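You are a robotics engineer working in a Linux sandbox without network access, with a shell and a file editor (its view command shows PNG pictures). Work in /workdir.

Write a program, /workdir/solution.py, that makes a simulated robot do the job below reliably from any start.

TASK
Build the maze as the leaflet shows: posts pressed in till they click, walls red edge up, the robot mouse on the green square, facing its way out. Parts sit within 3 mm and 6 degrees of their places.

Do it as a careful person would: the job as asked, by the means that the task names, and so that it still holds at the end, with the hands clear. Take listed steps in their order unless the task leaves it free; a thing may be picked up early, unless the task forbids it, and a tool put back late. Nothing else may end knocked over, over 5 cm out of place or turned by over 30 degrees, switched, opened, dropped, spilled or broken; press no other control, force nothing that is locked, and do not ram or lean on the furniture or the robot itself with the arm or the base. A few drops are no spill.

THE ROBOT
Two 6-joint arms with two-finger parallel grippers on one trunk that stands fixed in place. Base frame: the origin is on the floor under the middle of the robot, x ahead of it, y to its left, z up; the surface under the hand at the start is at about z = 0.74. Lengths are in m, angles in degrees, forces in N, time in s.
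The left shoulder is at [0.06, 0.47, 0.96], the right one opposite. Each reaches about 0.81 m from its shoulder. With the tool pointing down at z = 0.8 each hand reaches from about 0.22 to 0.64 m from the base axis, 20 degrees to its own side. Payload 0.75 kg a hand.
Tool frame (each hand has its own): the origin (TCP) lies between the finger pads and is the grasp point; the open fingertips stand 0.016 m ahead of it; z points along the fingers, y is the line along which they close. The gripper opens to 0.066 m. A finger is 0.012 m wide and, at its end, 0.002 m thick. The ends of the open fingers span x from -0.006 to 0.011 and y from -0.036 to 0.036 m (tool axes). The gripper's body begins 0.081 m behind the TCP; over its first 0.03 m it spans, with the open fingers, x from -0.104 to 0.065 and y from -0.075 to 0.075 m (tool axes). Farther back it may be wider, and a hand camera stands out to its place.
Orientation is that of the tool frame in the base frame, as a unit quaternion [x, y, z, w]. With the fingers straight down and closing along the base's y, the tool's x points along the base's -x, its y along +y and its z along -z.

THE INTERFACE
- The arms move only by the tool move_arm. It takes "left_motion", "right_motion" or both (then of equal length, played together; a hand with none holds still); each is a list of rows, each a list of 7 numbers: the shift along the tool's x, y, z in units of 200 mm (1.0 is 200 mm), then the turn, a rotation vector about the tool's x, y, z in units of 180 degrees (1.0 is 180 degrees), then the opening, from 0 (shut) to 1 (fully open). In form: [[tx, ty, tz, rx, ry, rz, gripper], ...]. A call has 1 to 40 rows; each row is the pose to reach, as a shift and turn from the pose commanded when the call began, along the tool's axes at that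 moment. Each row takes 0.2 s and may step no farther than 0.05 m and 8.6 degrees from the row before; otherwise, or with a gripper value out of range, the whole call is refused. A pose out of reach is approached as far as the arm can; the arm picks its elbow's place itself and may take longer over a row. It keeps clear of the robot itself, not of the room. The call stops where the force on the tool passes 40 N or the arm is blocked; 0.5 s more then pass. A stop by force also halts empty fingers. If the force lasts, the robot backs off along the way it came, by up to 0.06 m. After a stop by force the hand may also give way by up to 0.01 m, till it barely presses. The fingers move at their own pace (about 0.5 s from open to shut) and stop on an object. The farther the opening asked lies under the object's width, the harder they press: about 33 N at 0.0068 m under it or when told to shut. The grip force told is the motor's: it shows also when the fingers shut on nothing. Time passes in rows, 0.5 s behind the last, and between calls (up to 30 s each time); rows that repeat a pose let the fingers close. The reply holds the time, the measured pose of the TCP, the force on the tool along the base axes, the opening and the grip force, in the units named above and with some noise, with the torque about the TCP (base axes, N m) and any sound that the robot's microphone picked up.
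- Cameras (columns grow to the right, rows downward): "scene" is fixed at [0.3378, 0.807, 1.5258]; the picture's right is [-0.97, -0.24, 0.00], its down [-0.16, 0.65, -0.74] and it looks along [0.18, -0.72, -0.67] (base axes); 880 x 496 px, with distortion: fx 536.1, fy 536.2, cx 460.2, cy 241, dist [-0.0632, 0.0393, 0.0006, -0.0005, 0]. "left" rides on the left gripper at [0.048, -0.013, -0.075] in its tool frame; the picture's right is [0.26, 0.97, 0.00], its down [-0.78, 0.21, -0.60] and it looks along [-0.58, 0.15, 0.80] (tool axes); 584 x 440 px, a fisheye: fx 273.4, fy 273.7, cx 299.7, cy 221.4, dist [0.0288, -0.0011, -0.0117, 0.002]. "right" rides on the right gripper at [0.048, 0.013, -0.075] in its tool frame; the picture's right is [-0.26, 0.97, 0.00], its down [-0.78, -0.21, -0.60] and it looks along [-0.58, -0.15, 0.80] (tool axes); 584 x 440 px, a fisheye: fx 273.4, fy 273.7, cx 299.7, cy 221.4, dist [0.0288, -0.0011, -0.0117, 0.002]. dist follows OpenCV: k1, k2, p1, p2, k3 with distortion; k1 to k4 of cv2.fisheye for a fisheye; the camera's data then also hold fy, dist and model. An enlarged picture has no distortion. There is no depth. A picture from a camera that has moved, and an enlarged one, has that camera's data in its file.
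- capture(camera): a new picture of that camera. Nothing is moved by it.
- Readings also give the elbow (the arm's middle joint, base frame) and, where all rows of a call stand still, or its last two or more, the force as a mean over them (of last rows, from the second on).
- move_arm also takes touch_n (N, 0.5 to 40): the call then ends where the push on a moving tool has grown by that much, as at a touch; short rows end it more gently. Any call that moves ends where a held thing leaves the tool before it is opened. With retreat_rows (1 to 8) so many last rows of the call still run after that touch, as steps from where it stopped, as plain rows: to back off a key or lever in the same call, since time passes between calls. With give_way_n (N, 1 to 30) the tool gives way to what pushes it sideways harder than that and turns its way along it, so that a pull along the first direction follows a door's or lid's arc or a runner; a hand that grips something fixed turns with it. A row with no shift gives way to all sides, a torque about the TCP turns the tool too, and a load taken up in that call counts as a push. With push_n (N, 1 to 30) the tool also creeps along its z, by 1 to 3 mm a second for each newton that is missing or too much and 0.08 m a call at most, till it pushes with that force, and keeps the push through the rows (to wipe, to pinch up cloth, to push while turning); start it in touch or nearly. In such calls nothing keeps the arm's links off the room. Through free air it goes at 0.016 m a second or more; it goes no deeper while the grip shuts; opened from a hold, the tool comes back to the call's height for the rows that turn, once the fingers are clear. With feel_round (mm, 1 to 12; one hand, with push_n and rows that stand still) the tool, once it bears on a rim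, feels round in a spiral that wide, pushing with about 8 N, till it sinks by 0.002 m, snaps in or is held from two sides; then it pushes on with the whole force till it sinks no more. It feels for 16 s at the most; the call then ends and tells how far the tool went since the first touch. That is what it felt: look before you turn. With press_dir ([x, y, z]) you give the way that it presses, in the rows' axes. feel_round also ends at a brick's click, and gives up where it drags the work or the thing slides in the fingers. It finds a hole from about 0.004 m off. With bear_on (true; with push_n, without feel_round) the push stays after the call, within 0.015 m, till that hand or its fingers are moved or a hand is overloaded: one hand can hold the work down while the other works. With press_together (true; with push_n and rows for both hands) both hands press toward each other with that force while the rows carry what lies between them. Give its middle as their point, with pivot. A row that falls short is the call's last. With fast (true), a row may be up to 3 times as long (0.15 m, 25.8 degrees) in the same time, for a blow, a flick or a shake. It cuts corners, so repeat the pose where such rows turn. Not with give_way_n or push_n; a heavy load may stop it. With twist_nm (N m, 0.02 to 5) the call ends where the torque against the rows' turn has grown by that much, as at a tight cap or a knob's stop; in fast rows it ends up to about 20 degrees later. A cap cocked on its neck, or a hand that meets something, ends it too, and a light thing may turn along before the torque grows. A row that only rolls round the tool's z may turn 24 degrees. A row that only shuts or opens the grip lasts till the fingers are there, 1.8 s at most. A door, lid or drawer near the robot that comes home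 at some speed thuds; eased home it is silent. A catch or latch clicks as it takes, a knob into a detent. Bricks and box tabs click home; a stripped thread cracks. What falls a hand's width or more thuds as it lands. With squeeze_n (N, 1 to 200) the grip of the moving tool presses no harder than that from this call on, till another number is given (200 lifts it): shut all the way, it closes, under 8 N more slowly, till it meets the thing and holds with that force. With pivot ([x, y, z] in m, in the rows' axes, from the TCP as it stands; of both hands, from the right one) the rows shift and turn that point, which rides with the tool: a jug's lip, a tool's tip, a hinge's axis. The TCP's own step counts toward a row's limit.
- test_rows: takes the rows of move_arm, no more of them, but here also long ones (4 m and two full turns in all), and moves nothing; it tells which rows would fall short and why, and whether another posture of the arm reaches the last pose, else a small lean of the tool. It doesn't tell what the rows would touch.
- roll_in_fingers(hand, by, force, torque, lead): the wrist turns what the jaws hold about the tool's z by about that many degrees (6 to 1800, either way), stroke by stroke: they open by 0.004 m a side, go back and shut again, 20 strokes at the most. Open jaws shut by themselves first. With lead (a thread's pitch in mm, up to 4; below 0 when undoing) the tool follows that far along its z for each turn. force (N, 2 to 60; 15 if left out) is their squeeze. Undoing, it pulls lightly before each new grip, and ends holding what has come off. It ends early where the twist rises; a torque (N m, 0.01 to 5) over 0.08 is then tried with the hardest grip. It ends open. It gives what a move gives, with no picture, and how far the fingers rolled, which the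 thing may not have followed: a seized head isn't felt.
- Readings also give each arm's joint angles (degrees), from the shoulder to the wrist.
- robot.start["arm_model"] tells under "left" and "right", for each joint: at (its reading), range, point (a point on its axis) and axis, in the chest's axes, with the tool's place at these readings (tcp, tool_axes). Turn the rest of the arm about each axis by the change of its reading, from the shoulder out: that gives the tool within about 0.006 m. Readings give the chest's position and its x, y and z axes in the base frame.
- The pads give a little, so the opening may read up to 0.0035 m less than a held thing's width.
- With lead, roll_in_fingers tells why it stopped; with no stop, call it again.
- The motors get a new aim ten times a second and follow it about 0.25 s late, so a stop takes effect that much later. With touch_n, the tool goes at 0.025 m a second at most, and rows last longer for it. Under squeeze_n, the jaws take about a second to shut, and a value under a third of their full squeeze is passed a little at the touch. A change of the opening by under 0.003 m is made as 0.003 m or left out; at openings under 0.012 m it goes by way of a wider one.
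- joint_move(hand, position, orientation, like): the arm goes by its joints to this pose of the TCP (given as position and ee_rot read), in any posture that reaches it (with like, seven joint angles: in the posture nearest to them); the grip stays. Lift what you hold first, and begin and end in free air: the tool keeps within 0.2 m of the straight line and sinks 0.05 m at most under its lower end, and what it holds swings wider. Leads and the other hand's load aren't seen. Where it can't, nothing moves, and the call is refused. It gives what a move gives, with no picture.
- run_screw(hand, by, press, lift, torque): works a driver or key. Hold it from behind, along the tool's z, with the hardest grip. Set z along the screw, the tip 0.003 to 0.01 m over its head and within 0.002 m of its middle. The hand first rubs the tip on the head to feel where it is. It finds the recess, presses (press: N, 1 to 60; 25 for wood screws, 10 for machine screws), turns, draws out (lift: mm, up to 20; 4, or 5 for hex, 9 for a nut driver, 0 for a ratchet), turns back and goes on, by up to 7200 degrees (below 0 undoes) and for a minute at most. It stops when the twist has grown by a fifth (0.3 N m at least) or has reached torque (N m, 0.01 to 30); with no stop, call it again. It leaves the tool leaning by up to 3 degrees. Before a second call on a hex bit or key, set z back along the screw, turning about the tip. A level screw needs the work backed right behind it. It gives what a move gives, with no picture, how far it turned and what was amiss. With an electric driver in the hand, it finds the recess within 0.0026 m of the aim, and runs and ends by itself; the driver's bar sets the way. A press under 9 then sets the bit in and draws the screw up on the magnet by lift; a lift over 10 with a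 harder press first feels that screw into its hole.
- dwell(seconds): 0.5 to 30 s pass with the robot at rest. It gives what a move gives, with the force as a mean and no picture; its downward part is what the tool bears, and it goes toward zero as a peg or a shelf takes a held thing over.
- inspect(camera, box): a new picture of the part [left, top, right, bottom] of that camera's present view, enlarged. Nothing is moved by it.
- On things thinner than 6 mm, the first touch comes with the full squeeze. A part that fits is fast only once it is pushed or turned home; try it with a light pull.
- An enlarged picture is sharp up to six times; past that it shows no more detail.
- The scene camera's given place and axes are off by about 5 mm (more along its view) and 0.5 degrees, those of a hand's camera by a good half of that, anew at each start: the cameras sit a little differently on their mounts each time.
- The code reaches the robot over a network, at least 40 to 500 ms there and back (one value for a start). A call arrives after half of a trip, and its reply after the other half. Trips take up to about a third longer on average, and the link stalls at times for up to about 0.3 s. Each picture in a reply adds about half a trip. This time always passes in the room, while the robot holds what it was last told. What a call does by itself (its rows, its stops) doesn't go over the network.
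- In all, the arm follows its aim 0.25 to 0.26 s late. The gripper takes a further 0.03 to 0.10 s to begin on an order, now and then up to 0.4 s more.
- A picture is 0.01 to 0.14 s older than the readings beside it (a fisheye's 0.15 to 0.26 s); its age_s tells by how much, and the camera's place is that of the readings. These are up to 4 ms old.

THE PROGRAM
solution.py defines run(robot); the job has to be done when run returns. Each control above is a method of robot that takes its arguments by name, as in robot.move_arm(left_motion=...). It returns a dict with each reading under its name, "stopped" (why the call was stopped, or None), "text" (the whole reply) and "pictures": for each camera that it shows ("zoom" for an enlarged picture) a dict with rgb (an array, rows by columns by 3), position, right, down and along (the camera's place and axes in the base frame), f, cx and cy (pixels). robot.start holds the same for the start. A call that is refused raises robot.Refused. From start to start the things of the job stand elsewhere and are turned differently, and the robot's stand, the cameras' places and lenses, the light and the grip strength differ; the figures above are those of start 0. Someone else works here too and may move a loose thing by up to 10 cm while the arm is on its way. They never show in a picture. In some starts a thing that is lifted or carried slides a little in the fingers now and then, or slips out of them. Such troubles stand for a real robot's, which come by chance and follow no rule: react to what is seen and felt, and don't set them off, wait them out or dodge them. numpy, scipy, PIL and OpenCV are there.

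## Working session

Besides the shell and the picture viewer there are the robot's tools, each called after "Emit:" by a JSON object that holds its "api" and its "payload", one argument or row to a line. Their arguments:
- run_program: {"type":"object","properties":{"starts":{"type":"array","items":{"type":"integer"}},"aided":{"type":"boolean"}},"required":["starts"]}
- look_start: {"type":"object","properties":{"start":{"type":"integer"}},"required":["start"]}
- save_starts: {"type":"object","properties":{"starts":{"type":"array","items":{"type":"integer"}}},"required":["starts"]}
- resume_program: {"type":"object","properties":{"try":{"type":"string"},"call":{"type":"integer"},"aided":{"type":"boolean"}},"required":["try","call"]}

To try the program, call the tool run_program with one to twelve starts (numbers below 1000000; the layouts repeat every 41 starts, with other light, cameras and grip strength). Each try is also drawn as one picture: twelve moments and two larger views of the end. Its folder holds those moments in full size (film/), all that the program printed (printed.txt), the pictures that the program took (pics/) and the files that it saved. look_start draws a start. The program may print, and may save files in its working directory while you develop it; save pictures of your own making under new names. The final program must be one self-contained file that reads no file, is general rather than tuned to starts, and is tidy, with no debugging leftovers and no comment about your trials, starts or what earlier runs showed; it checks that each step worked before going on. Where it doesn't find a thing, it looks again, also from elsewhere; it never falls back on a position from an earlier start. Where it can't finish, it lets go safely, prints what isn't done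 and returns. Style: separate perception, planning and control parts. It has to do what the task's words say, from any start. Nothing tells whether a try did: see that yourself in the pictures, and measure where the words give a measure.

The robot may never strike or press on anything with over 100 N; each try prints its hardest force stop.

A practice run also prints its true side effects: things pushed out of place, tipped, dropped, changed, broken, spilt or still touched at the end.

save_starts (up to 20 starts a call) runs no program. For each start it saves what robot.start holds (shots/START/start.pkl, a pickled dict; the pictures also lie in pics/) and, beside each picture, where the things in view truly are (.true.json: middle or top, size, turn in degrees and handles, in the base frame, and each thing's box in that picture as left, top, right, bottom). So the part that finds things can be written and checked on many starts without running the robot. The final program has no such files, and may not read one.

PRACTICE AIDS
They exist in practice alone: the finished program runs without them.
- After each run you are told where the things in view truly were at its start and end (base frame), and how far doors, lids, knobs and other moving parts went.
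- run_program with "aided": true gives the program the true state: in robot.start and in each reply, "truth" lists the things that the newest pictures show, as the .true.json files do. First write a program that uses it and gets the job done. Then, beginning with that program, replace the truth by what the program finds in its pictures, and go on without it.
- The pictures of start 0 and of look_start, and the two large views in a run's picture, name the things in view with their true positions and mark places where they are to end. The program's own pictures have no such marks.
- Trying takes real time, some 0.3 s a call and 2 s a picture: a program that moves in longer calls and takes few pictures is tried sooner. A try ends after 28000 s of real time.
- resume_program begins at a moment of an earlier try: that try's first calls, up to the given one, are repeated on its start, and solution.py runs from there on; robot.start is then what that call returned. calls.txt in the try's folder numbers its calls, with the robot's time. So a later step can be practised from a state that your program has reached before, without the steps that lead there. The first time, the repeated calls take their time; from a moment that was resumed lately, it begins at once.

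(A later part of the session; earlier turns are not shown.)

```bash
cd /workdir; cat src/20_vision.py src/30_arm.py
```

```text
# ----------------------------------------------------------------------------
# Perception
# ----------------------------------------------------------------------------

class Lens:
    """Projection of a camera: pinhole, with radial distortion, or fisheye."""

    def __init__(self, picture):
        self.focal = np.array([picture["f"], picture.get("fy", picture["f"])])
        self.centre = np.array([picture["cx"], picture["cy"]])
        self.model = picture.get("model")
        self.dist = picture.get("dist")

    def project(self, points):
        k = self.dist
        if self.model == "fisheye":
            r = np.hypot(points[:, 0], points[:, 1]) + 1e-12
            t = np.arctan2(r, points[:, 2])
            bent = t * np.polyval([k[3], k[2], k[1], k[0], 1], np.minimum(t * t, 2.0))
            return self.centre + self.focal * points[:, :2] * (bent / r)[:, None]
        xy = points[:, :2] / np.maximum(points[:, 2:], 1e-4)
        if self.model:
            xy = xy * np.polyval([k[4], k[1], k[0], 1], np.minimum((xy ** 2).sum(1), 1.5))[:, None]
        return self.centre + self.focal * xy


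class View:
    """A picture together with the pose of the camera that took it.

    Blinds are solids that ride with the camera, given in its frame.
    """

    def __init__(self, picture):
        self.lens = Lens(picture)
        self.image = picture["rgb"].astype(np.float32)
        axes = orthonormal([picture["right"], picture["down"], picture["along"]])
        self.told = pose(picture["position"], axes)
        self.pose = self.told
        self.blinds = []

    def pixels(self, points):
        """Where the points lie in the picture, and whether they are in it."""
        local = apply(inv(self.pose), points)
        uv = self.lens.project(local)
        size = np.array(self.image.shape[1::-1])
        inside = (local[:, 2] > 0.01) & (uv > 3).all(1) & (uv < size - 4).all(1)
        if self.lens.model == "fisheye":
            inside &= np.linalg.norm(uv - self.lens.centre, axis=1) < 1.03 * self.lens.focal[0]
        return uv, inside

    def covered(self, points, solids):
        """Which points are hidden by the solids or the blinds."""
        return hidden(points, self.pose[:3, 3], solids + placed(self.pose, self.blinds))

    def sample(self, uv):
        """Colours at a two-dimensional array of pixel positions."""
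        uv = np.clip(uv, -10, 5000).astype(np.float32)
        return cv2.remap(self.image, uv[..., 0], uv[..., 1], cv2.INTER_LINEAR, borderMode=cv2.BORDER_REPLICATE)

    def plan(self, centre, half, step):
        """The picture laid on a level square: its colours and their points."""
        offsets = np.arange(-half, half, step)
        points = np.stack(np.meshgrid(offsets, offsets, [0.0], indexing="ij"), -1)[:, :, 0] + centre
        uv, inside = self.pixels(points.reshape(-1, 3))
        inside = inside.reshape(points.shape[:2])
        return self.sample(uv.reshape(*inside.shape, 2)) * inside[..., None], points


def tint(rgb, colour):
    """How much of the colour each pixel has, from 0 to 1, even under glare."""
    r, g, b = np.moveaxis(rgb, -1, 0)
    excess = {RED: r - g - np.maximum(g - b, 0), GREEN: g - np.maximum(r, b),
              BLUE: b - np.maximum(r, g - 20), GOLD: 0.5 * (2 * g - r - b)}[colour]
    return np.tanh(np.maximum(excess, 0) / 60)


def hidden(points, eye, solids):
    """Which points lie behind one of the solids, seen from the eye."""
    result = np.zeros(len(points), bool)
    length = np.linalg.norm(eye - points, axis=1)
    for solid in solids:
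        near = solid.heights(points) + 0.05 * MM
        rate = solid.heights(eye) + 0.05 * MM - near
        crossing = -near / np.where(np.abs(rate) < 1e-12, 1e-12, rate)
        enter = np.where(rate < 0, crossing, 0).max(1)
        leave = np.where(rate >= 0, crossing, 1).min(1)
        result |= (leave - np.maximum(enter, 0)) * length > 0.2 * MM
    return result


def find_edges(view, edges, solids, reach):
    """Search across each visible edge sample for the step of its colour.

    Returns the samples' indices, the places and normals of the steps found,
    and how many samples were in sight.
    """
    uv, usable = view.pixels(edges[:, :3])
    index = np.flatnonzero(usable)
    index = index[~view.covered(edges[index, :3], solids)]
    if not len(index):
        return index, np.zeros((0, 2)), np.zeros((0, 2)), 0
    e, uv = edges[index], uv[index]
    along = unit(view.pixels(e[:, :3] + 1e-4 * e[:, 3:6])[0] - uv)
    inward = view.pixels(e[:, :3] + 1e-4 * e[:, 6:9])[0] - uv
    normal = along[:, ::-1] * [-1, 1]
    normal[(normal * inward).sum(1) < 0] *= -1
    steps = np.arange(-reach - 3, reach + 4)
    across = uv[:, None] + steps[:, None] * normal[:, None]
    profile = sum(view.sample(across + s * along[:, None]) for s in (-1.2, 0, 1.2)) / 3
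    slope = 0.7 * (profile[:, 3:-1] - profile[:, 1:-3]) + 0.3 * (profile[:, 4:] - profile[:, :-4])
    slope = np.where(e[:, 9:].any(1)[:, None], np.einsum("nkc,nc->nk", slope, e[:, 9:]), np.linalg.norm(slope, axis=2))
    before, here, after = slope[:, :-2], slope[:, 1:-1], slope[:, 2:]
    steps = steps[3:-3]
    score = here * ((here >= before) & (here > after)) * (1 - 0.5 * (steps / reach) ** 2)
    n, j = np.arange(len(e)), score.argmax(1)
    a, b, c = before[n, j], here[n, j], after[n, j]
    found = (score[n, j] > 0) & (b > 14)
    offset = steps[j] + 0.5 * (a - c) / np.minimum(a - 2 * b + c, -1e-6)
    return index[found], (uv + offset[:, None] * normal)[found], normal[found], len(e)


def edge_equations(view, points, places, normals, pivot):
    """Pixel misfits, and their change as the points shift and turn about pivot."""
    uv = view.pixels(points)[0]
    slope = np.stack([((view.pixels(points + 1e-5 * d)[0] - uv) * normals).sum(1) for d in np.eye(3)], 1) / 1e-5
    return ((uv - places) * normals).sum(1), np.hstack([slope, np.cross(points - pivot, slope)])


class Fit:
    """A pose from edges, with the number of samples that agree and were in sight."""

    def __init__(self, T, agree, seen, information):
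        self.pose, self.agree, self.seen, self.information = T, agree, seen, information
        self.share = agree / max(seen, 1)

    def convinces(self, share=0.62, count=35):
        return self.share > share and self.agree >= count


def better(*fits):
    return max(filter(None, fits), key=lambda fit: fit.agree * fit.share, default=None)


def fit_edges(views, start, model, spread, reaches):
    """Fit the pose of a thing to its edges in the views.

    model(T, eye) gives the thing's edges in its own frame and the solids that
    may hide them; spread is the doubt about start, as shift and turn.
    """
    T, prior = start, np.diag(1 / np.asarray(spread, float) ** 2)
    for reach in reaches:
        matches, seen = [], 0
        for view in views:
            edges, solids = model(T, view.pose[:3, 3])
            index, places, normals, count = find_edges(view, moved(T, edges), solids, reach)
            matches.append((view, edges[index, :3], places, normals))
            seen += count
        for step in range(5):
            parts = [edge_equations(view, apply(T, points), places, normals, T[:3, 3])
                     for view, points, places, normals in matches]
            misfit, J = (np.concatenate(column) for column in zip(*parts))
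            scale = max(0.9, 0.5 * reach * 0.8 ** step)
            weight = 1 / (scale ** 2 * (1 + (misfit / scale) ** 2) ** 2)
            information = J.T @ (J * weight[:, None])
            T = nudged(T, -np.linalg.solve(information + prior, J.T @ (weight * misfit) + prior @ gap6(T, start)))
    return Fit(T, int((np.abs(misfit) < 1.3).sum()), seen, information)


def register(views, solids, shift, turn, reaches):
    """Fit the pose of the camera that took the views to the board's edges."""
    camera = views[0].pose
    edges = moved(inv(camera), BOARD_EDGES)

    def model(T, eye):
        return edges, placed(T @ inv(camera), solids)

    fit = fit_edges(views, camera, model, [shift] * 3 + [turn] * 3, reaches)
    fit.pose = camera @ inv(fit.pose) @ camera
    return fit


def colour_matches(view, centre, half, step, pattern, yaws):
    """Upright poses near the centre in which a pattern meets its colours, best first.

    The pattern lists, for each colour, level points that should show it.
    """
    scores, size = 0, int(max(np.linalg.norm(points[:, :2], axis=1).max() for _, points in pattern) / step) + 1
    for colour, points in pattern:
        rgb, plane = view.plan(centre + points[0, 2] * EZ, half, step)
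        amount = tint(rgb, colour)
        amount = cv2.GaussianBlur(amount, (0, 0), 1.5) - cv2.GaussianBlur(amount, (0, 0), 9)
        kernels = np.zeros((len(yaws), 2 * size + 1, 2 * size + 1), np.float32)
        for kernel, yaw in zip(kernels, yaws):
            cells = np.round(apply(upright((0, 0, 0), yaw), points)[:, :2] / step).astype(int) + size
            np.add.at(kernel, tuple(cells.T), 1 / len(cells))
        scores = scores + np.array([cv2.filter2D(amount, -1, k, borderType=cv2.BORDER_CONSTANT) for k in kernels])
    best = scores.max(0)
    peaks = np.argwhere((best >= cv2.dilate(best, np.ones((9, 9)))) & (best > 0.06))
    return [upright(np.r_[plane[i, j, :2], centre[2]], yaws[scores[:, i, j].argmax()])
            for i, j in sorted(peaks, key=lambda peak: -best[tuple(peak)])]


def shows(view, pattern, T):
    """How much of its weakest colour a pattern at T shows in the view."""
    return min(tint(view.sample(view.pixels(apply(T, points))[0][None]), colour).mean() for colour, points in pattern)


def find_board(view, table_height):
    """The fit of the camera to the board, wherever in the view the board lies."""
    camera, fits = view.pose, []
    centre = np.r_[camera[:2, 3], table_height - TABLE]
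    for board in colour_matches(view, centre, 0.7, 5 * MM, BOARD_PATTERN, np.arange(0, 360, 4) * DEG)[:4]:
        for view.pose in scattered(inv(board) @ camera, np.repeat([8 * MM, 1 * DEG], 3), 5):
            fit = register([view], RIM_SOLIDS, 0.03, 0.1, (20, 16, 10, 6, 3))
            view.pose = fit.pose
            if fit.convinces(0.6, 300) and shows(view, BOARD_PATTERN, np.eye(4)) > 0.25:
                fits.append(fit)
    return better(*fits)


# ----------------------------------------------------------------------------
# Arm model: kinematics, calibrated against the board
# ----------------------------------------------------------------------------

JOINTS = [0, 1, 3, 4, 5, 6]


class Chain:
    """Kinematics of one arm in the base frame, by its motors' readings."""

    def __init__(self, model, chest):
        self.rest = np.radians(model["at"])[JOINTS]
        self.points = apply(chest, np.array(model["point"])[JOINTS])
        self.axes = unit(np.array(model["axis"])[JOINTS] @ chest[:3, :3].T)
        self.tool = chest @ pose(model["tcp"], orthonormal(model["tool_axes"]))
        self.low, self.high = np.radians(model["range"])[JOINTS].T

    def forward(self, q):
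        """The tool's pose and its Jacobian."""
        T, axes, points = np.eye(4), [], []
        for axis, point, angle in zip(self.axes, self.points, q - self.rest):
            axes.append(T[:3, :3] @ axis)
            points.append(apply(T, point))
            R = rot(axis * angle)
            T = T @ pose(point - R @ point, R)
        T = T @ self.tool
        return T, np.vstack([np.cross(axes, T[:3, 3] - points).T, np.transpose(axes)])

    def inverse(self, poses):
        """Joint angles for an array of tool poses, elbow up; NaN where out of reach."""
        shoulder, elbow, wrist = self.points[[1, 2, 4]]
        upper, fore = np.linalg.norm(elbow - shoulder), np.linalg.norm(wrist - elbow)
        reach = poses[:, :3, 3] - np.linalg.norm(self.tool[:3, 3] - wrist) * poses[:, :3, 2] - shoulder
        length = np.linalg.norm(reach, axis=1)
        slope = np.arccos(reach[:, 2] / length)
        with np.errstate(invalid="ignore"):
            lift = slope - np.arccos((length ** 2 + upper ** 2 - fore ** 2) / (2 * length * upper))
            pitch = slope + np.arccos((length ** 2 + fore ** 2 - upper ** 2) / (2 * length * fore))
        swing = np.arctan2(reach[:, 1], reach[:, 0])
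        lift -= self.rest[2] - np.arccos(unit(elbow - shoulder) @ unit(wrist - elbow))
        R = Rotation.from_euler("ZY", np.nan_to_num(np.c_[swing, pitch])).as_matrix().transpose(0, 2, 1) @ poses[:, :3, :3]
        hand = np.sign(self.axes[0, 2])
        return np.c_[hand * swing, lift, pitch - lift, hand * np.arctan2(R[:, 1, 2], R[:, 0, 2]),
                     np.arccos(np.clip(R[:, 2, 2], -1, 1)), hand * np.arctan2(R[:, 2, 1], -R[:, 2, 0])]

    def angles(self, T, near, precision):
        """Joint angles from a pose reading and the coarser joint readings."""
        q, weight = near.copy(), 1 / np.r_[[0.12 * MM] * 3, [precision] * 3]
        for _ in range(2):
            F, J = self.forward(q)
            A = np.vstack([J * weight[:, None], np.eye(6) / (0.1 * DEG)])
            q += np.linalg.lstsq(A, np.r_[gap6(T, F) * weight, (near - q) / (0.1 * DEG)], rcond=None)[0]
        return q


class Calibration:
    """Where the tool and its camera truly are in the board frame.

    The unknowns are the joints' offsets, the camera's seat on the hand and
    the base's place in the board frame.
    """

    DOUBT = np.r_[np.array([1, 1, 1, 4, 4, 4]) * DEG, [4 * MM] * 3, [0.4 * DEG] * 3,
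                  [50 * MM] * 3, 0.3 * DEG, 0.3 * DEG, 10 * DEG]
    PLAY = np.array([0.08, 0.04, 0.06, 0.1, 0.1, 0.1]) * DEG

    def __init__(self, chain, mount):
        self.chain, self.told_mount = chain, mount
        self.sightings = []
        self.restart(np.eye(4))

    def restart(self, base):
        self.first_base, self.values = base, np.zeros(18)
        self.sightings.clear()
        self._unpack()

    def _unpack(self):
        self.offsets = self.values[:6]
        self.mount = self.told_mount @ exp6(self.values[6:12])
        self.base = exp6(self.values[12:]) @ self.first_base
        self.local = np.zeros(6)

    def forward(self, q):
        T, J = self.chain.forward(q + self.offsets + self.local)
        return self.base @ T, np.kron(np.eye(2), self.base[:3, :3]) @ J

    def tool(self, q):
        return self.forward(q)[0]

    def inverse(self, poses):
        q = self.chain.inverse(inv(self.base) @ poses) - self.offsets - self.local
        return wrap(q)

    def camera(self, q):
        return self.tool(q) @ self.mount

    def _camera_equations(self, q, fit):
        tool, J = self.forward(q)
        camera = tool @ self.mount
        lever = np.eye(6)
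        lever[:3, 3:] = np.cross(np.eye(3), camera[:3, 3] - tool[:3, 3]).T
        about_origin = np.eye(6)
        about_origin[:3, 3:] = np.cross(np.eye(3), camera[:3, 3]).T
        joints = lever @ J
        noise = 4 * np.linalg.inv(fit.information + 1e-3 * np.eye(6)) + (joints * self.PLAY ** 2) @ joints.T
        slopes = np.hstack([joints, np.kron(np.eye(2), camera[:3, :3]), about_origin])
        return gap6(fit.pose, camera), slopes, np.linalg.inv(noise)

    def add(self, q, fit):
        """Take in a sighting of the board and solve for the unknowns anew."""
        self.sightings.append((q, fit))
        for _ in range(4 if len(self.sightings) < 10 else 1):
            self._unpack()
            A, b = np.diag(1 / self.DOUBT ** 2), -self.values / self.DOUBT ** 2
            for sighting in self.sightings:
                gap, slopes, weight = self._camera_equations(*sighting)
                weight = weight / (1 + gap @ weight @ gap / 60) if len(self.sightings) > 4 else weight
                A, b = A + slopes.T @ weight @ slopes, b + slopes.T @ weight @ gap
            self.values = self.values + np.linalg.solve(A, b)
        self._unpack()
        gap, slopes, weight = self._camera_equations(q, fit)
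        self.local = self.PLAY ** 2 * (slopes[:, :6].T @ weight @ gap)

    def solve(self, goal, q, low, high, lever=0.05):
        """Joint angles within bounds that come nearest to the goal, and the gap left."""
        weight = np.r_[1, 1, 1, [lever] * 3]
        q = np.clip(q, low, high)
        for _ in range(40):
            T, J = self.forward(q)
            gap = gap6(goal, T)
            J, free = J * weight[:, None], np.ones(6, bool)
            for _ in range(2):
                A = J * free
                step = np.linalg.solve(A.T @ A + 2e-6 * np.eye(6), A.T @ (gap * weight))
                free &= ~(((q <= low) & (step < 0)) | ((q >= high) & (step > 0)))
            if np.abs(step).max() < 1e-5:
                break
            q = np.clip(q + step * min(1, 0.4 / np.abs(step).max()), low, high)
        return q, gap
```

```bash
cd /workdir; cat src/40_plan.py
```

```text
# ----------------------------------------------------------------------------
# Planning
# ----------------------------------------------------------------------------

RELAY_COST, HANDOVER_COST = 5.0, 9.0
GAP = 7 * MM
HOVER = 40 * MM


class Shape:
    """The room that a hand takes up, in its tool frame."""

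    def __init__(self, side):
        tip, root = box((-2.5, 9), (0, 2.5), (16, 17)), box((-33, 35), (6.5, 28), (-58, -57))
        finger = np.where(np.arange(8)[:, None] % 2, tip.corners, root.corners)
        blocks = [(finger * [1, s, 1], s, (7, 2, 15)) for s in (1, -1)]
        blocks += [(slab(profile, ys), 0, counts) for profile, ys, counts in (
            ([(-22, -104), (-22, -72), (22, -104), (22, -72)], (-75, 75), (3, 9, 2)),
            ([(42, -82), (55, -69), (54, -94), (66, -81)], (-13 * side - 11, -13 * side + 11), (3, 3, 3)),
            ([(-111, -114), (-99, -91), (-50, -146), (-36, -122)], (-24, 24), (6, 4, 3)),
            ([(-35, -230), (-35, -104), (35, -230), (35, -104)], (-40, 40), (3, 3, 5)))]
        skins = [skin(corners, counts) for corners, _, counts in blocks]
        self.blocks = [(Solid(corners), s) for corners, s, _ in blocks]
        self.points = np.vstack(skins)
        self.sides = np.concatenate([np.full(len(points), block[1]) for points, block in zip(skins, blocks)])
        self.margins = np.clip(0.05 * (PINCH[2] - self.points[:, 2]), 0, 6 * MM)

    def solids(self, tool, opening):
        return [solid.at(tool @ pose(side * opening / 2 * EY)) for solid, side in self.blocks]

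    def clearance(self, tools, openings, solids, limit=16 * MM):
        """For each pose of the tool, how far the hand keeps from the solids."""
        spread = np.multiply.outer(np.broadcast_to(openings, len(tools)) / 2, self.sides)
        points = self.points @ tools[:, :3, :3].transpose(0, 2, 1) + tools[:, None, :3, 3]
        points += spread[..., None] * tools[:, None, :3, 1]
        gaps = distances(points.reshape(-1, 3), solids, limit).reshape(len(tools), len(self.points))
        return (gaps - self.margins).min(1)


class Place:
    """Where a part may be put.

    The part meets its seat when it is still entry above T.  Each stop is a
    pose, seen from T, in which it may be let go, with the cost of doing so.
    """

    def __init__(self, T, entry=0.0, stops=()):
        self.pose, self.entry = T, entry
        self.stops = stops or [(np.eye(4), 0.0)]


def tilted(height, tilt, pivot):
    """A part raised by some millimetres and tilted by some degrees about a point on its axis."""
    return pose((height + pivot) * MM * EZ, rot(np.array(tilt) * DEG)) @ pose(-pivot * MM * EZ)


def hole(point, kind):
    """A peg slides in by itself once it is in the hole, a round one even if it leans."""
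    stops = [(pose(1.5 * MM * EZ), 0.0), (pose(4 * MM * EZ), 1.5)]
    if kind is BEACON:
        stops += [(tilted(5.5, angle * EY, -7), 2 + (angle / 5) ** 2) for angle in (-10, -7, -4, 0, 4, 7, 10)]
    return Place(pose(point), kind.peg, stops)


def slots(T):
    """A wall slides home by itself, so it may be let go early, even a little tilted."""
    stops = [(pose(height * MM * EZ), height / 30) for height in (0, 10, 20, 28)]
    stops += [(tilted(31, angle * EX, 6), 1.5 + (angle / 6) ** 2) for angle in (-12, -10, -7, -4, 4, 7, 10, 12)]
    return Place(T, HEIGHT, stops)


class Options:
    """The cheapest way found so far to use each of a number of grasps."""

    def __init__(self, count):
        self.costs = np.full(count, np.inf)
        self.tools, self.parts = np.zeros((count, 4, 4)), np.zeros((count, 4, 4))
        self.openings = np.zeros(count)

    def consider(self, hand, solids, T, tools, openings, costs):
        """Weigh these poses of the tool, for a part at T."""
        index = np.flatnonzero(costs < self.costs)
        costs = costs[index] + effort(hand, tools[index], pose(HOVER * EZ) @ tools[index])
        index, costs = index[costs < self.costs[index]], costs[costs < self.costs[index]]
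        costs = costs + crowding(hand.shape.clearance(tools[index], openings[index], solids))
        index, costs = index[costs < self.costs[index]], costs[costs < self.costs[index]]
        self.costs[index], self.parts[index] = costs, T
        self.tools[index], self.openings[index] = tools[index], openings[index]


def beyond(excess, scale):
    return (np.maximum(excess, 0) / scale) ** 2


def strain(hand, q):
    """How bad a posture is: near the end of a joint's range, or with a straight wrist."""
    lift, elbow, roll, bend, spin = np.degrees(q[..., 1:]).T
    fine = ((q > hand.low) & (q < hand.high)).all(-1) & (lift < 68.3) & (bend > 18) & (elbow < 150)
    cost = (beyond(lift - 50, 10) + beyond(lift - 64.5, 1) + beyond(40 - bend, 12) + beyond(bend - 105, 10)
            + (roll / 140) ** 4 + (spin / 150) ** 4)
    return np.where(fine, cost, np.inf)


def effort(hand, tools, approaches):
    """The strain of going from each approach to its pose of the tool."""
    if not len(tools):
        return np.zeros(0)
    q, before = hand.model.inverse(tools), hand.model.inverse(approaches)
    smooth = (np.abs(q - before) < 35 * DEG).all(1)
    return np.where(smooth, np.maximum(strain(hand, q), strain(hand, before)), np.inf)


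def crowding(gaps):
    return np.where(gaps > 1.5 * MM, beyond(6 * MM - gaps, 2.5 * MM), np.inf)


def sight(tools):
    """A hand's camera sees a thing and its seat best when the hand leans forward a little."""
    lean = np.degrees(np.arctan2(-tools[:, 2, 0], -tools[:, 2, 2]))
    return beyond(15 - lean, 25) + beyond(lean - 35, 25)


def ways_to_take(hand, kind, T, solids, free):
    """How the hand can pick up a part at T.

    A part that stands free turns into the grip, so the hand may come askew.
    """
    options = Options(len(kind.grasps))
    solids = solids + placed(T, kind.solids)
    skews = [(0, 0)] + [(axis, sign * size) for size in (10, 20, 30, 38) for sign in (1, -1) for axis in (0, 1)] * free
    for (axis, angle), twin in itertools.product(skews, kind.twins):
        tools = T @ twin @ kind.grasps
        pinches = tools[:, :3, 3] + tools[:, :3, :3] @ PINCH
        about = unit(np.cross(tools[:, :3, 1], EZ)) if axis else np.tile(EZ, (len(tools), 1))
        tools[:, :3, :3] = Rotation.from_rotvec(about * angle * DEG).as_matrix() @ tools[:, :3, :3]
        tools[:, :3, 3] = pinches - tools[:, :3, :3] @ PINCH
        openings = kind.widths + 2 * GAP + 36 * MM * abs(np.sin(angle * DEG))
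        costs = np.where(tools[:, 2, 2] < -0.3, kind.risks + 0.5 * sight(tools) + (angle / 11) ** 2, np.inf)
        options.consider(hand, solids, T @ twin, tools, openings, costs)
    return options


def ways_to_put(hand, kind, place, solids, grasps, widths):
    """How the hand can put the part down, for each of the grasps."""
    options = Options(len(grasps))
    for (stop, cost), twin in itertools.product(place.stops, kind.twins):
        T = place.pose @ twin @ stop
        tools = T @ grasps
        costs = np.where(tools[:, 2, 2] < -0.3, cost + sight(tools), np.inf)
        options.consider(hand, solids, T, tools, widths + 10 * MM, costs)
    return options


class Route:
    """The ways to get a part of some kind to its goal.

    No hand reaches both sides of the table, and few grasps suit both ends of
    a way, so the part may be set down at a relay or handed over in the air.
    """

    def __init__(self, hands, kind, goal, relays, meetings, solids):
        self.hands, self.kind, self.solids, self.meetings = hands, kind, solids, meetings
        self.places = [goal] + relays
        puts = {hand: np.array([ways_to_put(hand, kind, place, solids, kind.grasps, kind.widths).costs
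                                for place in self.places]) for hand in hands}
        takes = {hand: np.array([ways_to_take(hand, kind, place.pose, solids, False).costs for place in relays])
                 for hand in hands if relays}
        self.onward = np.r_[0, [np.inf] * len(relays)]
        for _ in range(3):
            self.values = {hand: (puts[hand] + self.onward[:, None]).min(0) for hand in hands}
            if relays:
                self.onward[1:] = RELAY_COST + np.min([takes[hand] + self.values[hand] for hand in hands], axis=(0, 2))

    def pick(self, choices):
        """The best of the choices, each a hand and its options, and the grasp's number."""
        ranks = [(options.costs + self.values[hand], n) for n, (hand, options) in enumerate(choices)]
        costs, n = min(ranks, key=lambda rank: rank[0].min())
        if np.isfinite(costs.min()):
            return n, costs.argmin()
        trials = sorted((cost, n, k) for n, (_, options) in enumerate(choices)
                        for k, cost in enumerate(options.costs) if np.isfinite(cost))
        for depth, count in ((1, 400), (2, 12)):
            ranks = [(cost + self.handover(choices[n][0], self.kind.grasps[k], self.kind.widths[k], depth)[0], n, k)
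                     for cost, n, k in trials[::max(1, len(trials) // count)]]
            if ranks and np.isfinite(min(ranks)[0]):
                return min(ranks)[1:]
        raise Trouble(f"no hand can take the {self.kind.name} to its place")

    def put(self, hand, grasp, width):
        """The best place for a part that is held: cost, place, the part's pose and the opening."""
        ways = [ways_to_put(hand, self.kind, place, self.solids, grasp[None], np.array([width])) for place in self.places]
        costs = np.array([way.costs[0] for way in ways]) + self.onward
        n = costs.argmin()
        return costs[n], self.places[n], ways[n].parts[0], ways[n].openings[0]

    def handover(self, giver, grasp, width, depth):
        """The best handover: cost, the part's pose, the taker's grasp and its width."""
        kind, taker = self.kind, giver.other
        grasps = (kind.twins[:, None] @ kind.grasps).reshape(-1, 4, 4)
        widths = np.tile(kind.widths, len(kind.twins))
        costs = np.tile(kind.risks + (self.values[taker] if depth == 1 else 0), len(kind.twins))
        facing = grasps[:, :3, 2] @ grasp[:3, 2]
        index = np.flatnonzero(np.isfinite(costs) & (facing < 0.45))
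        held = giver.shape.solids(grasp, width + 2 * GAP)
        costs = costs[index] + crowding(taker.shape.clearance(grasps[index], widths[index] + 2 * GAP, held))
        costs += crowding(taker.shape.clearance(grasps[index], widths[index] + 2 * GAP, kind.solids) + 2 * MM)
        back = pose(-HOVER * EZ)
        poses = self.meetings @ pose(-kind.middle)
        giving = effort(giver, poses @ grasp, poses @ grasp @ back)
        poses, giving = poses[np.isfinite(giving)], giving[np.isfinite(giving)]
        best = (np.inf, None, None, None)
        order = costs.argsort()[:np.isfinite(costs).sum()]
        for n in order[:12] if depth == 1 else order[::max(1, len(order) // 25)]:
            new, cost = grasps[index[n]], costs[n] + HANDOVER_COST
            if cost >= best[0]:
                break
            if depth > 1:
                cost += self.handover(taker, new, widths[index[n]], depth - 1)[0]
            totals = cost + giving + effort(taker, poses @ new, poses @ new @ back)
            near = totals.argsort()[:min(30, (totals < best[0]).sum())]
            for hand, tools in ((giver, poses[near] @ grasp), (taker, poses[near] @ new)):
                totals[near] += crowding(hand.shape.clearance(tools, FULL_OPENING, self.solids, 40 * MM) - 25 * MM)
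            if len(near) and totals[near].min() < best[0]:
                best = (totals[near].min(), poses[near[totals[near].argmin()]], new, widths[index[n]])
        return best


def meeting_poses(points):
    turns = Rotation.random(700, random_state=1).as_matrix()
    return np.array([pose(point, turn) for point in points for turn in turns])


def way_to_press(hands, point, solids):
    """The hand, and its pose with the shut fingertips on the point."""
    tools = np.array([tool_pose((0, 0, 0), heading * DEG, lean * DEG)
                      for heading in range(-90, 91, 15) for lean in range(10, 61, 5)])
    tools[:, :3, 3] = point - tools[:, :3, :3] @ FINGERTIP
    costs = np.array([effort(hand, tools, pose(HOVER * EZ) @ tools) + sight(tools)
                      + crowding(hand.shape.clearance(pose(5 * MM * EZ) @ tools, 0.0, solids)) for hand in hands])
    n, k = np.unravel_index(costs.argmin(), costs.shape)
    if not np.isfinite(costs[n, k]):
        raise Trouble("no hand can press there")
    return hands[n], tools[k]


def way_to_see(hand, point, distance, solids, heading=None):
    """A posture in which the hand's camera looks down on the point, past the fingers."""
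    headings = np.arange(-180, 180, 15) * DEG
    tools = np.array([tool_pose((0, 0, 0), angle, lean * DEG) for angle in headings for lean in range(-10, 51, 10)])
    rays = tools[:, :3, :3] @ rot(-12 * DEG * EY)[:, 2]
    tools[:, :3, 3] = point - distance * rays - tools[:, :3, :3] @ hand.model.mount[:3, 3]
    q = hand.model.inverse(tools)
    costs = strain(hand, q) + 8 * (1 + rays[:, 2]) + 0.3 * np.abs(q - hand.q).sum(1)
    if heading is not None:
        costs += 6 * (1 - unit(rays[:, :2]) @ [np.cos(heading), np.sin(heading)]) + 10 * np.maximum(-0.9 - rays[:, 2], 0)
    costs = np.nan_to_num(costs, nan=np.inf, posinf=np.inf) + crowding(hand.shape.clearance(tools, FULL_OPENING, solids, 30 * MM) - 15 * MM)
    return q[costs.argmin()] if np.isfinite(costs.min()) else None


def straight_way(hand, start, goal, level):
    """Joint positions that keep the tool on a straight line, but not below a level."""
    def bent(q, point):
        for _ in range(4):
            T, J = hand.model.forward(q)
            A = J[:3, :3]
            q = q + np.r_[np.linalg.solve(A.T @ A + 1e-4 * np.eye(3), A.T @ (point - T[:3, 3])), 0, 0, 0]
        return q

    a, b = hand.model.tool(start), hand.model.tool(goal)
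    count = 2 + int(max(apart(a, b)[0] / 0.045, np.abs(goal - start).max() / (12 * DEG)))
    points = np.linspace(a[:3, 3], b[:3, 3], count)
    way = [bent(q, np.r_[x, y, max(z, level)]) for q, (x, y, z) in zip(np.linspace(start, goal, count), points)]
    return way[int(a[2, 3] >= level):count - int(b[2, 3] >= level)] + [goal]


def way_there(hand, goal, solids, load):
    """The lowest way to the goal on which the hand and its load keep clear of everything."""
    best = (-np.inf, None)
    pace = np.array([1.5, 1.5, 2, 4, 4, 6]) * DEG
    for via, level in itertools.product(([], [hand.home]), np.array([0, 60, 80, 95, 110, 130, 160, 200]) * MM):
        stations = [hand.q] + via + [goal]
        way = [q for a, b in zip(stations, stations[1:]) for q in straight_way(hand, a, b, level)]
        path = [np.linspace(a, b, 2 + int(np.abs((b - a) / pace).max())) for a, b in zip([hand.q] + way, way)]
        tools = np.array([hand.model.tool(q) for q in np.vstack(path)])
        gaps = hand.shape.clearance(tools, hand.opening, solids, 30 * MM)
        if load is not None:
            points = load @ tools[:, :3, :3].transpose(0, 2, 1) + tools[:, None, :3, 3]
            gaps = np.minimum(gaps, distances(points.reshape(-1, 3), solids, 30 * MM).reshape(len(tools), -1).min(1))
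        covered = np.r_[0, np.cumsum(np.linalg.norm(np.diff(tools[:, :3, 3], axis=0), axis=1))]
        needed = np.minimum(gaps[0] + 0.2 * covered, gaps[-1] + 0.2 * (covered[-1] - covered)) - 2 * MM
        spare = (gaps - np.minimum(needed, 20 * MM)).min()
        if spare > best[0]:
            best = (spare, way)
        if spare >= 0:
            break
    trace('  way', hand.name, level / MM, len(via), best[0] / MM, len(best[1]))  # dbg
    if best[0] < -8 * MM:
        raise Trouble(f"the {hand.name} hand has no free way")
    return best[1]
```

```bash
cd /workdir; cat src/50_control.py; cat dev/hooks.py
```

```text
# ----------------------------------------------------------------------------
# Control
# ----------------------------------------------------------------------------

FULL_OPENING = 66 * MM
ONWARD = np.array([0, 1, -1.5, 0, 0.5, 0]) * DEG
SLANT = 0.15
CUBE = np.array(list(itertools.product(np.linspace(-1, 1, 17), repeat=3)))


class Friction:
    """A joint moves only once its aim leads it by its sag plus or minus its drag.

    Both grow with the weight's lever.  Each turn of the tool leaves the motors'
    aims a little off; that offset is learnt anew from the moves that follow.
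    """

    SAG = np.array([0, 2.4, 1.85, 2.5, 1.2, 0]) * DEG
    DRAG = np.array([0.26, 0, 0.42, 0.2, 0.18, 0.2]) * DEG
    LOAD_DRAG = np.array([0, 1.35, 0, 0, 0, 0]) * DEG
    STIFFNESS = np.array([1.4, 4.4, 4.0, 0.4, 1.5, 0.3]) / DEG

    def __init__(self, chain):
        self.chain, self.offset = chain, np.zeros(6)

    def band(self, q, fine=True):
        """Sag and drag in a posture."""
        levers = self.chain.forward(q)[1][2]
        return self.SAG * levers + fine * self.offset, self.DRAG + self.LOAD_DRAG * np.abs(levers)

    def follow(self, q, aims, fine=True):
        sag, drag = self.band(q, fine)
        return np.clip(q, aims - sag - drag, aims - sag + drag)

    def learn(self, before, aims, after, turned):
        q = before
        for aim in aims:
            q = self.follow(q, aim, not turned)
        if turned:
            self.offset = (q - after) * [0, 1, 1, 1, 1, 1]
            return
        sag, drag = self.band(after)
        lead, step = aims[-1] - after - sag, after - before
        edge = np.where(np.abs(step) > 0.4 * drag, np.sign(step) * drag, np.clip(lead, -drag, drag))
        self.offset[1:] += 0.6 * (lead - edge)[1:]


class Hand:
    """One arm with its gripper and camera, steered joint by joint."""

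    def __init__(self, robot, name):
        start = robot.start
        self.robot, self.name = robot, name
        self.side = 1 if name == "left" else -1
        chest = pose(start["chest position"], orthonormal(start["chest axes"]))
        self.chain = Chain(start["arm_model"][name], chest)
        self.low = self.chain.low + np.array([5, 5, 20, 8, 113, 8]) * DEG
        self.high = self.chain.high - np.array([5, 1, 10, 8, 6, 8]) * DEG
        self.read(start)
        picture = start["pictures"][name]
        self.lens, self.picture_size = Lens(picture), np.array(picture["rgb"].shape[1::-1])
        self.model = Calibration(self.chain, inv(self.told) @ View(picture).told)
        self.friction, self.shape = Friction(self.chain), Shape(self.side)
        self.home = np.array([10, -5, 105, 0, 70, 0]) * DEG
        self.other, self.clicked = None, False
        self.opening = FULL_OPENING
        self.aim = self.q.copy()

    def read(self, reply):
        def value(key):
            return reply[f"{self.name}_{key}"]

        self.reply = reply
        self.told = pose(value("position"), Rotation.from_quat(value("ee_rot")).as_matrix())
        self.q = self.chain.angles(self.told, np.radians(value("joint angles"))[JOINTS], 0.06 * DEG)
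        self.width = value("grip_width")
        self.force = np.array(reply.get(f"{self.name}_mean force", value("force")))

    @property
    def tool(self):
        return self.model.tool(self.q)

    def stance(self, position, heading, lean):
        """A pose of the left hand, in metres and degrees, or its mirror image for the right."""
        return tool_pose(np.array(position) * [1, self.side, 1], self.side * heading * DEG, lean * DEG)

    def solve(self, goal, near=None):
        return self.model.solve(goal, self.q if near is None else near, self.low, self.high)

    def jump(self, T):
        """Go to a pose in the base frame; this also fixes what the arm is told."""
        self.read(self.robot.joint_move(hand=self.name, position=T[:3, 3].tolist(),
                                        orientation=Rotation.from_matrix(T[:3, :3]).as_quat().tolist()))
        self.aim = self.q.copy()
        for _ in range(4):
            F, J = self.chain.forward(self.aim)
            self.aim += np.linalg.solve(J, gap6(T, F))

    def play(self, aims, pace=0.04, rest=0, free=True):
        """Lead the joints through the aims, in rows of at most pace metres."""
        steps, q = [], self.aim
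        for aim in aims:
            aim = np.clip(aim, self.low - 6 * DEG, self.high + 0.9 * DEG)
            count = 1
            while True:
                path = np.linspace(q, aim, count + 1)
                poses = [self.chain.forward(p)[0] for p in path]
                gaps = np.array([gap6(a, b) for a, b in zip(poses, poses[1:])])
                excess = max(np.linalg.norm(gaps[:, :3], axis=1).max() / pace,
                             np.linalg.norm(gaps[:, 3:], axis=1).max() / min(8.3 * DEG, pace / 0.2))
                if excess <= 1:
                    break
                count = max(count + 1, int(count * excess))
            steps += list(path[1:])
            q = aim
        steps += steps[-1:] * rest
        for first in range(0, len(steps), 40):
            batch, before = steps[first:first + 40], self.q
            command = self.chain.forward(self.aim)[0]
            rows = [np.r_[log6(inv(command) @ self.chain.forward(aim)[0]) / np.repeat([0.2, np.pi], 3),
                          self.opening / FULL_OPENING].tolist() for aim in batch]
            reply = self.robot.move_arm(**{f"{self.name}_motion": rows})
            self.read(reply)
            self.aim = batch[-1]
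            keep('move', (self.name, before, self.q, np.array(batch), np.array(self.friction.band(self.q)), self.force, free, self.friction.offset.copy(), rows[-1], self.width))  # dbg
            self.clicked |= "snap" in str(reply.get("heard"))
            if reply["stopped"] or "out of reach" in reply["text"]:
                self.jump(raised(self.told, 15 * MM))
                raise Trouble(f"the {self.name} arm was held up: {reply['stopped'] or 'out of reach'}")
            if free:
                self.friction.learn(before, batch, self.q, np.abs(np.array(rows)[:, 3:6]).max() > 3e-4)

    def travel(self, path, pace=0.04, rest=0):
        """Go through joint positions without looking at the result."""
        aims, q = [], self.q
        for goal in path:
            sag, drag = self.friction.band(goal, False)
            aims.append(goal + sag + drag * np.tanh((goal - q) / (0.3 * DEG)))
            q = goal
        self.play(aims, pace, rest)

    def shifted(self, step):
        """The aims after the first three joints' step, with the tool's turn kept."""
        command, aim = self.chain.forward(self.aim)[0], self.aim + np.r_[step, 0, 0, 0]
        for _ in range(3):
            F, J = self.chain.forward(aim)
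            aim[3:] += np.linalg.solve(J[3:, 3:], gap6(command, F)[3:])
        return aim

    def bearings(self, point):
        """Axes at a point: away from the shoulder, sideways and up."""
        out = unit((point - apply(self.model.base, self.chain.points[1])) * [1, 1, 0])
        return np.array([out, np.cross(EZ, out), EZ])

    def steer(self, point, goal, onward=False, free=True):
        """Shift the command, without turning it, so that a point on the tool comes to the goal.

        Onward, shoulder and elbow keep to the way that takes the hand out and
        down: they have no slack to take up, so the point goes straight.
        """
        T, J = self.model.forward(self.q)
        here = apply(T, point)
        effect = J[:3] + np.cross(J[3:].T, here - T[:3, 3]).T
        K = self.chain.forward(self.aim)[1]
        linked = np.vstack([np.eye(3), -np.linalg.solve(K[3:, 3:], K[3:, :3])])
        sag, drag = self.friction.band(self.q)
        weights = self.bearings(here).T * [0.6, 1, 0.5]
        best, span = np.zeros(3), 2.5 * DEG + 6 * np.linalg.norm(goal - here)
        for _ in range(4):
            trials = best + span * CUBE
            aims = self.aim + trials @ linked.T
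            ends = self.friction.follow(self.q, aims)
            misses = (here + (ends - self.q) @ effect.T - goal) @ weights
            slack = 0.5 * onward * (drag - np.sign(ONWARD) * (aims - ends - sag))[:, 1:3]
            best = trials[(np.hstack([misses, slack, 0.03 * trials]) ** 2).sum(1).argmin()]
            span /= 4
        self.play([self.shifted(best)], rest=int(np.abs(best).max() > 1.5 * DEG), free=free)

    def grip(self, opening):
        self.opening = opening
        self.play([self.aim], rest=1, free=False)

    def miss(self, point, goal):
        """Where a point on the tool is, seen from the goal: outward, sideways and up."""
        return self.bearings(goal) @ (apply(self.tool, point) - goal)

    def settle(self, point, goal, tolerance, tries=6):
        """Steer until a point on the tool is near enough to the goal."""
        for _ in range(tries):
            trace('   miss', self.miss(point, goal) / MM)  # dbg
            if np.linalg.norm(self.miss(point, goal)) < tolerance:
                return
            self.steer(point, goal)

    def descend(self, point, goal, tolerance):
        """Bring a point on the tool down to the goal, slanting onward all the way."""
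        axes = self.bearings(goal)
        out, _, height = self.miss(point, goal)
        trace('   from', self.miss(point, goal) / MM)  # dbg
        if out > 0.5 * MM:
            height = max(height, 12 * MM)
            self.steer(point, goal + [-3 * MM - SLANT * height, 0, height + 3 * MM] @ axes)
            trace('   back', self.miss(point, goal) / MM)  # dbg
        while height > 0:
            height = max(0.5 * height - 1.5 * MM, 0)
            self.steer(point, goal + [-SLANT * height, 0, height] @ axes, True)
            trace('   down', height / MM, self.miss(point, goal) / MM)  # dbg
        for _ in range(3):
            out, side, height = self.miss(point, goal)
            if abs(side) < tolerance and out > -1.5 * MM and height < 1.5 * MM:
                break
            self.steer(point, goal + [max(out, 0), 0, min(height, 0)] @ axes, True)
            trace('   fix', self.miss(point, goal) / MM)  # dbg

    def feel_in(self, point, mouth):
        """Drag a point outward over the mouth of a hole, bearing lightly, till it drops in."""
        axes = self.bearings(mouth)
        target, before = np.array([-2 * MM, 0]), self.miss(point, mouth)[2]
        for _ in range(12):
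            self.steer(point, mouth + np.r_[target, min(before, 0) - 2.5 * MM] @ axes, True, free=False)
            miss = self.miss(point, mouth)
            trace('   feel', target / MM, miss / MM, axes @ self.force)  # dbg
            if miss[2] < -2.8 * MM:
                return True
            sinking = miss[2] < min(before, 0) - 0.5 * MM
            target = miss[:2] if sinking else np.array([max(target[0], miss[0] - 0.5 * MM) + 1 * MM, 0])
            before = miss[2]
            if target[0] > 3.5 * MM:
                break
        return False

    def sink(self, point, level, stride):
        """Lower a guided point straight down to a level.  Returns how far above it that ends."""
        stalls, here = 0, apply(self.tool, point)
        while here[2] > level + 0.7 * MM and stalls < 3:
            before = here[2]
            self.steer(point, np.r_[here[:2], max(here[2] - stride, level) - stalls * 3 * MM], True, free=False)
            here = apply(self.tool, point)
            stalls += here[2] > before - 0.7 * MM
            trace('   sink', (here - [0, 0, level]) / MM, self.force)  # dbg
            if here[2] < level + 2 * MM and stalls:
                break
        return here[2] - level

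    def draw(self, point, heights):
        """Lift a guided point straight up, in steps."""
        start = apply(self.tool, point)
        for height in heights:
            self.steer(point, start + height * EZ, free=False)
            trace('   draw', self.miss(point, start) / MM, self.force)  # dbg

    def glide(self, goal, pace=0.02, rest=0):
        """Move the tool to the goal along a straight line."""
        start, q, path = self.tool, self.q, []
        gap = gap6(goal, start)
        count = 1 + int(max(np.linalg.norm(gap[:3]) / 0.02, np.linalg.norm(gap[3:]) / 0.1))
        for share in np.arange(1, count + 1) / count:
            q = self.solve(nudged(start, share * gap), q)[0]
            path.append(q)
        self.travel(path, pace, rest)

    def push(self, point, force, q):
        """Lead the joints beyond q by as much as makes the point press with the force."""
        T, J = self.model.forward(q)
        effect = J[:3] + np.cross(J[3:].T, T[:3, :3] @ point).T
        lead, (sag, drag) = effect.T @ force / Friction.STIFFNESS, self.friction.band(q)
        self.play([q + sag + lead + drag * np.tanh(3 * lead / drag)], 0.01, 1, False)

    def picture(self, point=None, half=150):
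        """A picture from this hand's camera, enlarged around the point if one is given."""
        if point is None:
            view = View(self.robot.capture(camera=self.name)["pictures"][self.name])
        else:
            centre = self.lens.project(apply(inv(self.model.camera(self.q)), point)[None])[0]
            centre = np.clip(centre, half, self.picture_size - half)
            window = [int(v) for v in np.r_[centre - half, centre + half]]
            view = View(self.robot.inspect(camera=self.name, box=window)["pictures"]["zoom"])
        self.q = self.chain.angles(view.told @ inv(self.model.told_mount), self.q, 0.03 * DEG)
        view.pose = self.model.camera(self.q)
        view.blinds = self.shape.solids(inv(self.model.mount), self.width)[:2]
        return view
import pickle, os, time
np.set_printoptions(suppress=True,precision=2,linewidth=200)
_S={'f':None,'n':0,'pic':0,'t':None,'clock':0}
def trace(*a):
    if _S['t'] is None: return
    print(f"[{_S['n']} p{_S['pic']}]",*[f'{x:.2f}' if isinstance(x,float) else x for x in a],file=_S['t'],flush=True)
def keep(name,obj):
    if _S['f']: pickle.dump(('keep',name,obj),_S['f']);_S['f'].flush()
def vdump(v):
    return dict(pic=v.pic,pose=v.pose,blinds=[b.corners for b in v.blinds])
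_vi=View.__init__
def _vi2(s,p): _vi(s,p);s.pic=p.get('n')
View.__init__=_vi2
class Log:
    def __init__(s,robot):
        s.r=robot;s.start=robot.start;s.Refused=robot.Refused;_S['f']=open('log.pkl','wb');_S['t']=open('trace.txt','w');s.put('start',{},robot.start)
    def put(s,name,kw,r):
        d=dict(r)
        for k,v in d.get('pictures',{}).items():
            if name!='start': _S['pic']+=1
            v['n']=_S['pic']
        if 'pictures' in d: d['pictures']={k:{a:b for a,b in v.items() if a!='rgb'} for k,v in d['pictures'].items()}
        pickle.dump((name,kw,d),_S['f']);_S['f'].flush()
        if 'truth' in r: s.truth=r['truth']
        if name!='start':
            ex=[l for l in r.get('text','').split('\n') if not l.startswith(('clock','left_','right_','chest','left joints','right joints')) and 'times; it has' not in l and l.strip()]
            if name in('capture',): ex=[]
            if ex or r.get('stopped'): trace('TEXT',name,r.get('stopped'),ex)
    def __getattr__(s,name):
        def f(**kw):
            slip=False
            if name=='move_arm' and _S.get('slip') is not None:
                key=list(kw)[0];rows=kw[key]
                if rows[0][6]==0 and len(rows)>=4:
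                    k=int(_S['slip']*(len(rows)-1));_S['slip']=None;slip=True
                    rows=(rows+rows[-1:]*3)[:min(k+3,40)];kw={key:[r[:6]+[0.9 if i in(k,k+1) else 0] for i,r in enumerate(rows)]}
            r=getattr(s.r,name)(**kw)
            if slip: r['stopped']='(test) the held thing left the tool'
            _S['n']+=1;s.put(name,kw,r);return r
        return f
def loadlog(d):
    out=[]
    with open(d+'/log.pkl','rb') as f:
        while True:
            try: out.append(pickle.load(f))
            except EOFError: return out
def picfiles(d):
    import glob
    return [None]+[f for f in sorted(glob.glob(d+'/pics/*.png'),key=lambda f:int(f.split('/')[-1].split('_')[0])) if not f.split('/')[-1].startswith('000_')]
def loadview(d,n,T=None,blinds=()):
    import json
    f=picfiles(d)[n];p=json.load(open(f[:-4]+'.json'));p['rgb']=cv2.imread(f)[:,:,::-1].copy();p['n']=n;v=View(p)
    if T is not None: v.pose=T
    v.blinds=[Solid(b) for b in blinds]
    return v
def stash(name,hands,extra=None):
    out={}
    for h in hands:
        d={k:v for k,v in h.__dict__.items() if k not in('robot','reply','chain','model','friction','lens')}
        m=dict(h.model.__dict__);m.pop('chain');m['sightings']=[(q,f.__dict__) for q,f in m['sightings']]
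        out[h.name]=(d,h.chain.__dict__,m,h.friction.__dict__,h.lens.__dict__)
    pickle.dump((out,extra),open(f'/workdir/dev/state_{name}.pkl','wb'));print('stash',name,'at call',_S['n'])
def unstash(name,robot):
    out,extra=pickle.load(open(f'/workdir/dev/state_{name}.pkl','rb'));hs=[]
    def mk(c,d): o=c.__new__(c);o.__dict__.update(d);return o
    for n in('left','right'):
        d,c,m,f,l=out[n];h=mk(Hand,d);h.robot=robot;h.chain=mk(Chain,c);h.friction=mk(Friction,f);h.lens=mk(Lens,l)
        h.model=mk(Calibration,m);h.model.chain=h.chain;h.model.sightings=[(q,mk(Fit,f)) for q,f in m['sightings']];hs.append(h)
    return hs[0],hs[1],extra

def describe(h,T):
    q=h.model.inverse(T[None])[0]/DEG;z=T[:3,2]
    return f"{h.name[0]} lean {np.degrees(np.arctan2(-T[2,0],-T[2,2])):.0f} hd {np.degrees(np.arctan2(z[1],z[0])):.0f} roll {np.degrees(np.arcsin(T[2,1])):.0f} J2 {q[1]:.0f} J4 {q[3]:.0f} J5 {q[4]:.0f}"
_NAMES={'post':'maze post','wall':'maze wall','beacon':'goal beacon','mouse':'robot mouse'}
def true_gap(robot,kind,T):
    c=[t for t in getattr(robot,'__dict__',{}).get('truth',[]) if t['name']==_NAMES[kind.name]]
    if not c: return ''
    m=apply(T,kind.middle)+[0.56,0,0.752];t=min(c,key=lambda t:np.linalg.norm(t['centre']-m))
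    return f"TRUE d {np.round((t['centre']-m)/MM,1)} dyaw {wrap(t['yaw']*DEG+(kind.name=='mouse')*90*DEG-yaw_of(T),2*np.pi/len(kind.twins))/DEG:.1f} tilt {t['tilt']}/{tilt_of(T)/DEG:.1f}"
import io,copyreg
class _P(pickle.Pickler):
    def persistent_id(s,o):
        if isinstance(o,Log): return ('robot',)
        if isinstance(o,Kind): return ('kind',o.name)
        if isinstance(o,type) and globals().get(o.__name__) is o and o.__module__==Log.__module__: return ('class',o.__name__)
def checkpoint(b,tag):
    for h in b.hands: h.reply=None
    n=_S['n']+_S.get('base',0)
    with open(f'state_{n}.pkl','wb') as f: _P(f).dump((n,b))
    trace('CHECKPOINT',tag,n)
def restore(robot,path):
    class U(pickle.Unpickler):
        def persistent_load(s,p):
            if p[0]=='robot': return robot
            if p[0]=='kind': return next(k for k in KINDS if k.name==p[1])
            return globals()[p[1]]
    n,b=U(open(path,'rb')).load();_S['base']=n
    for h in b.hands:
        h.shape=Shape(h.side)
        if not hasattr(h.friction,'offset'): h.friction=Friction(h.chain)
    return b
```

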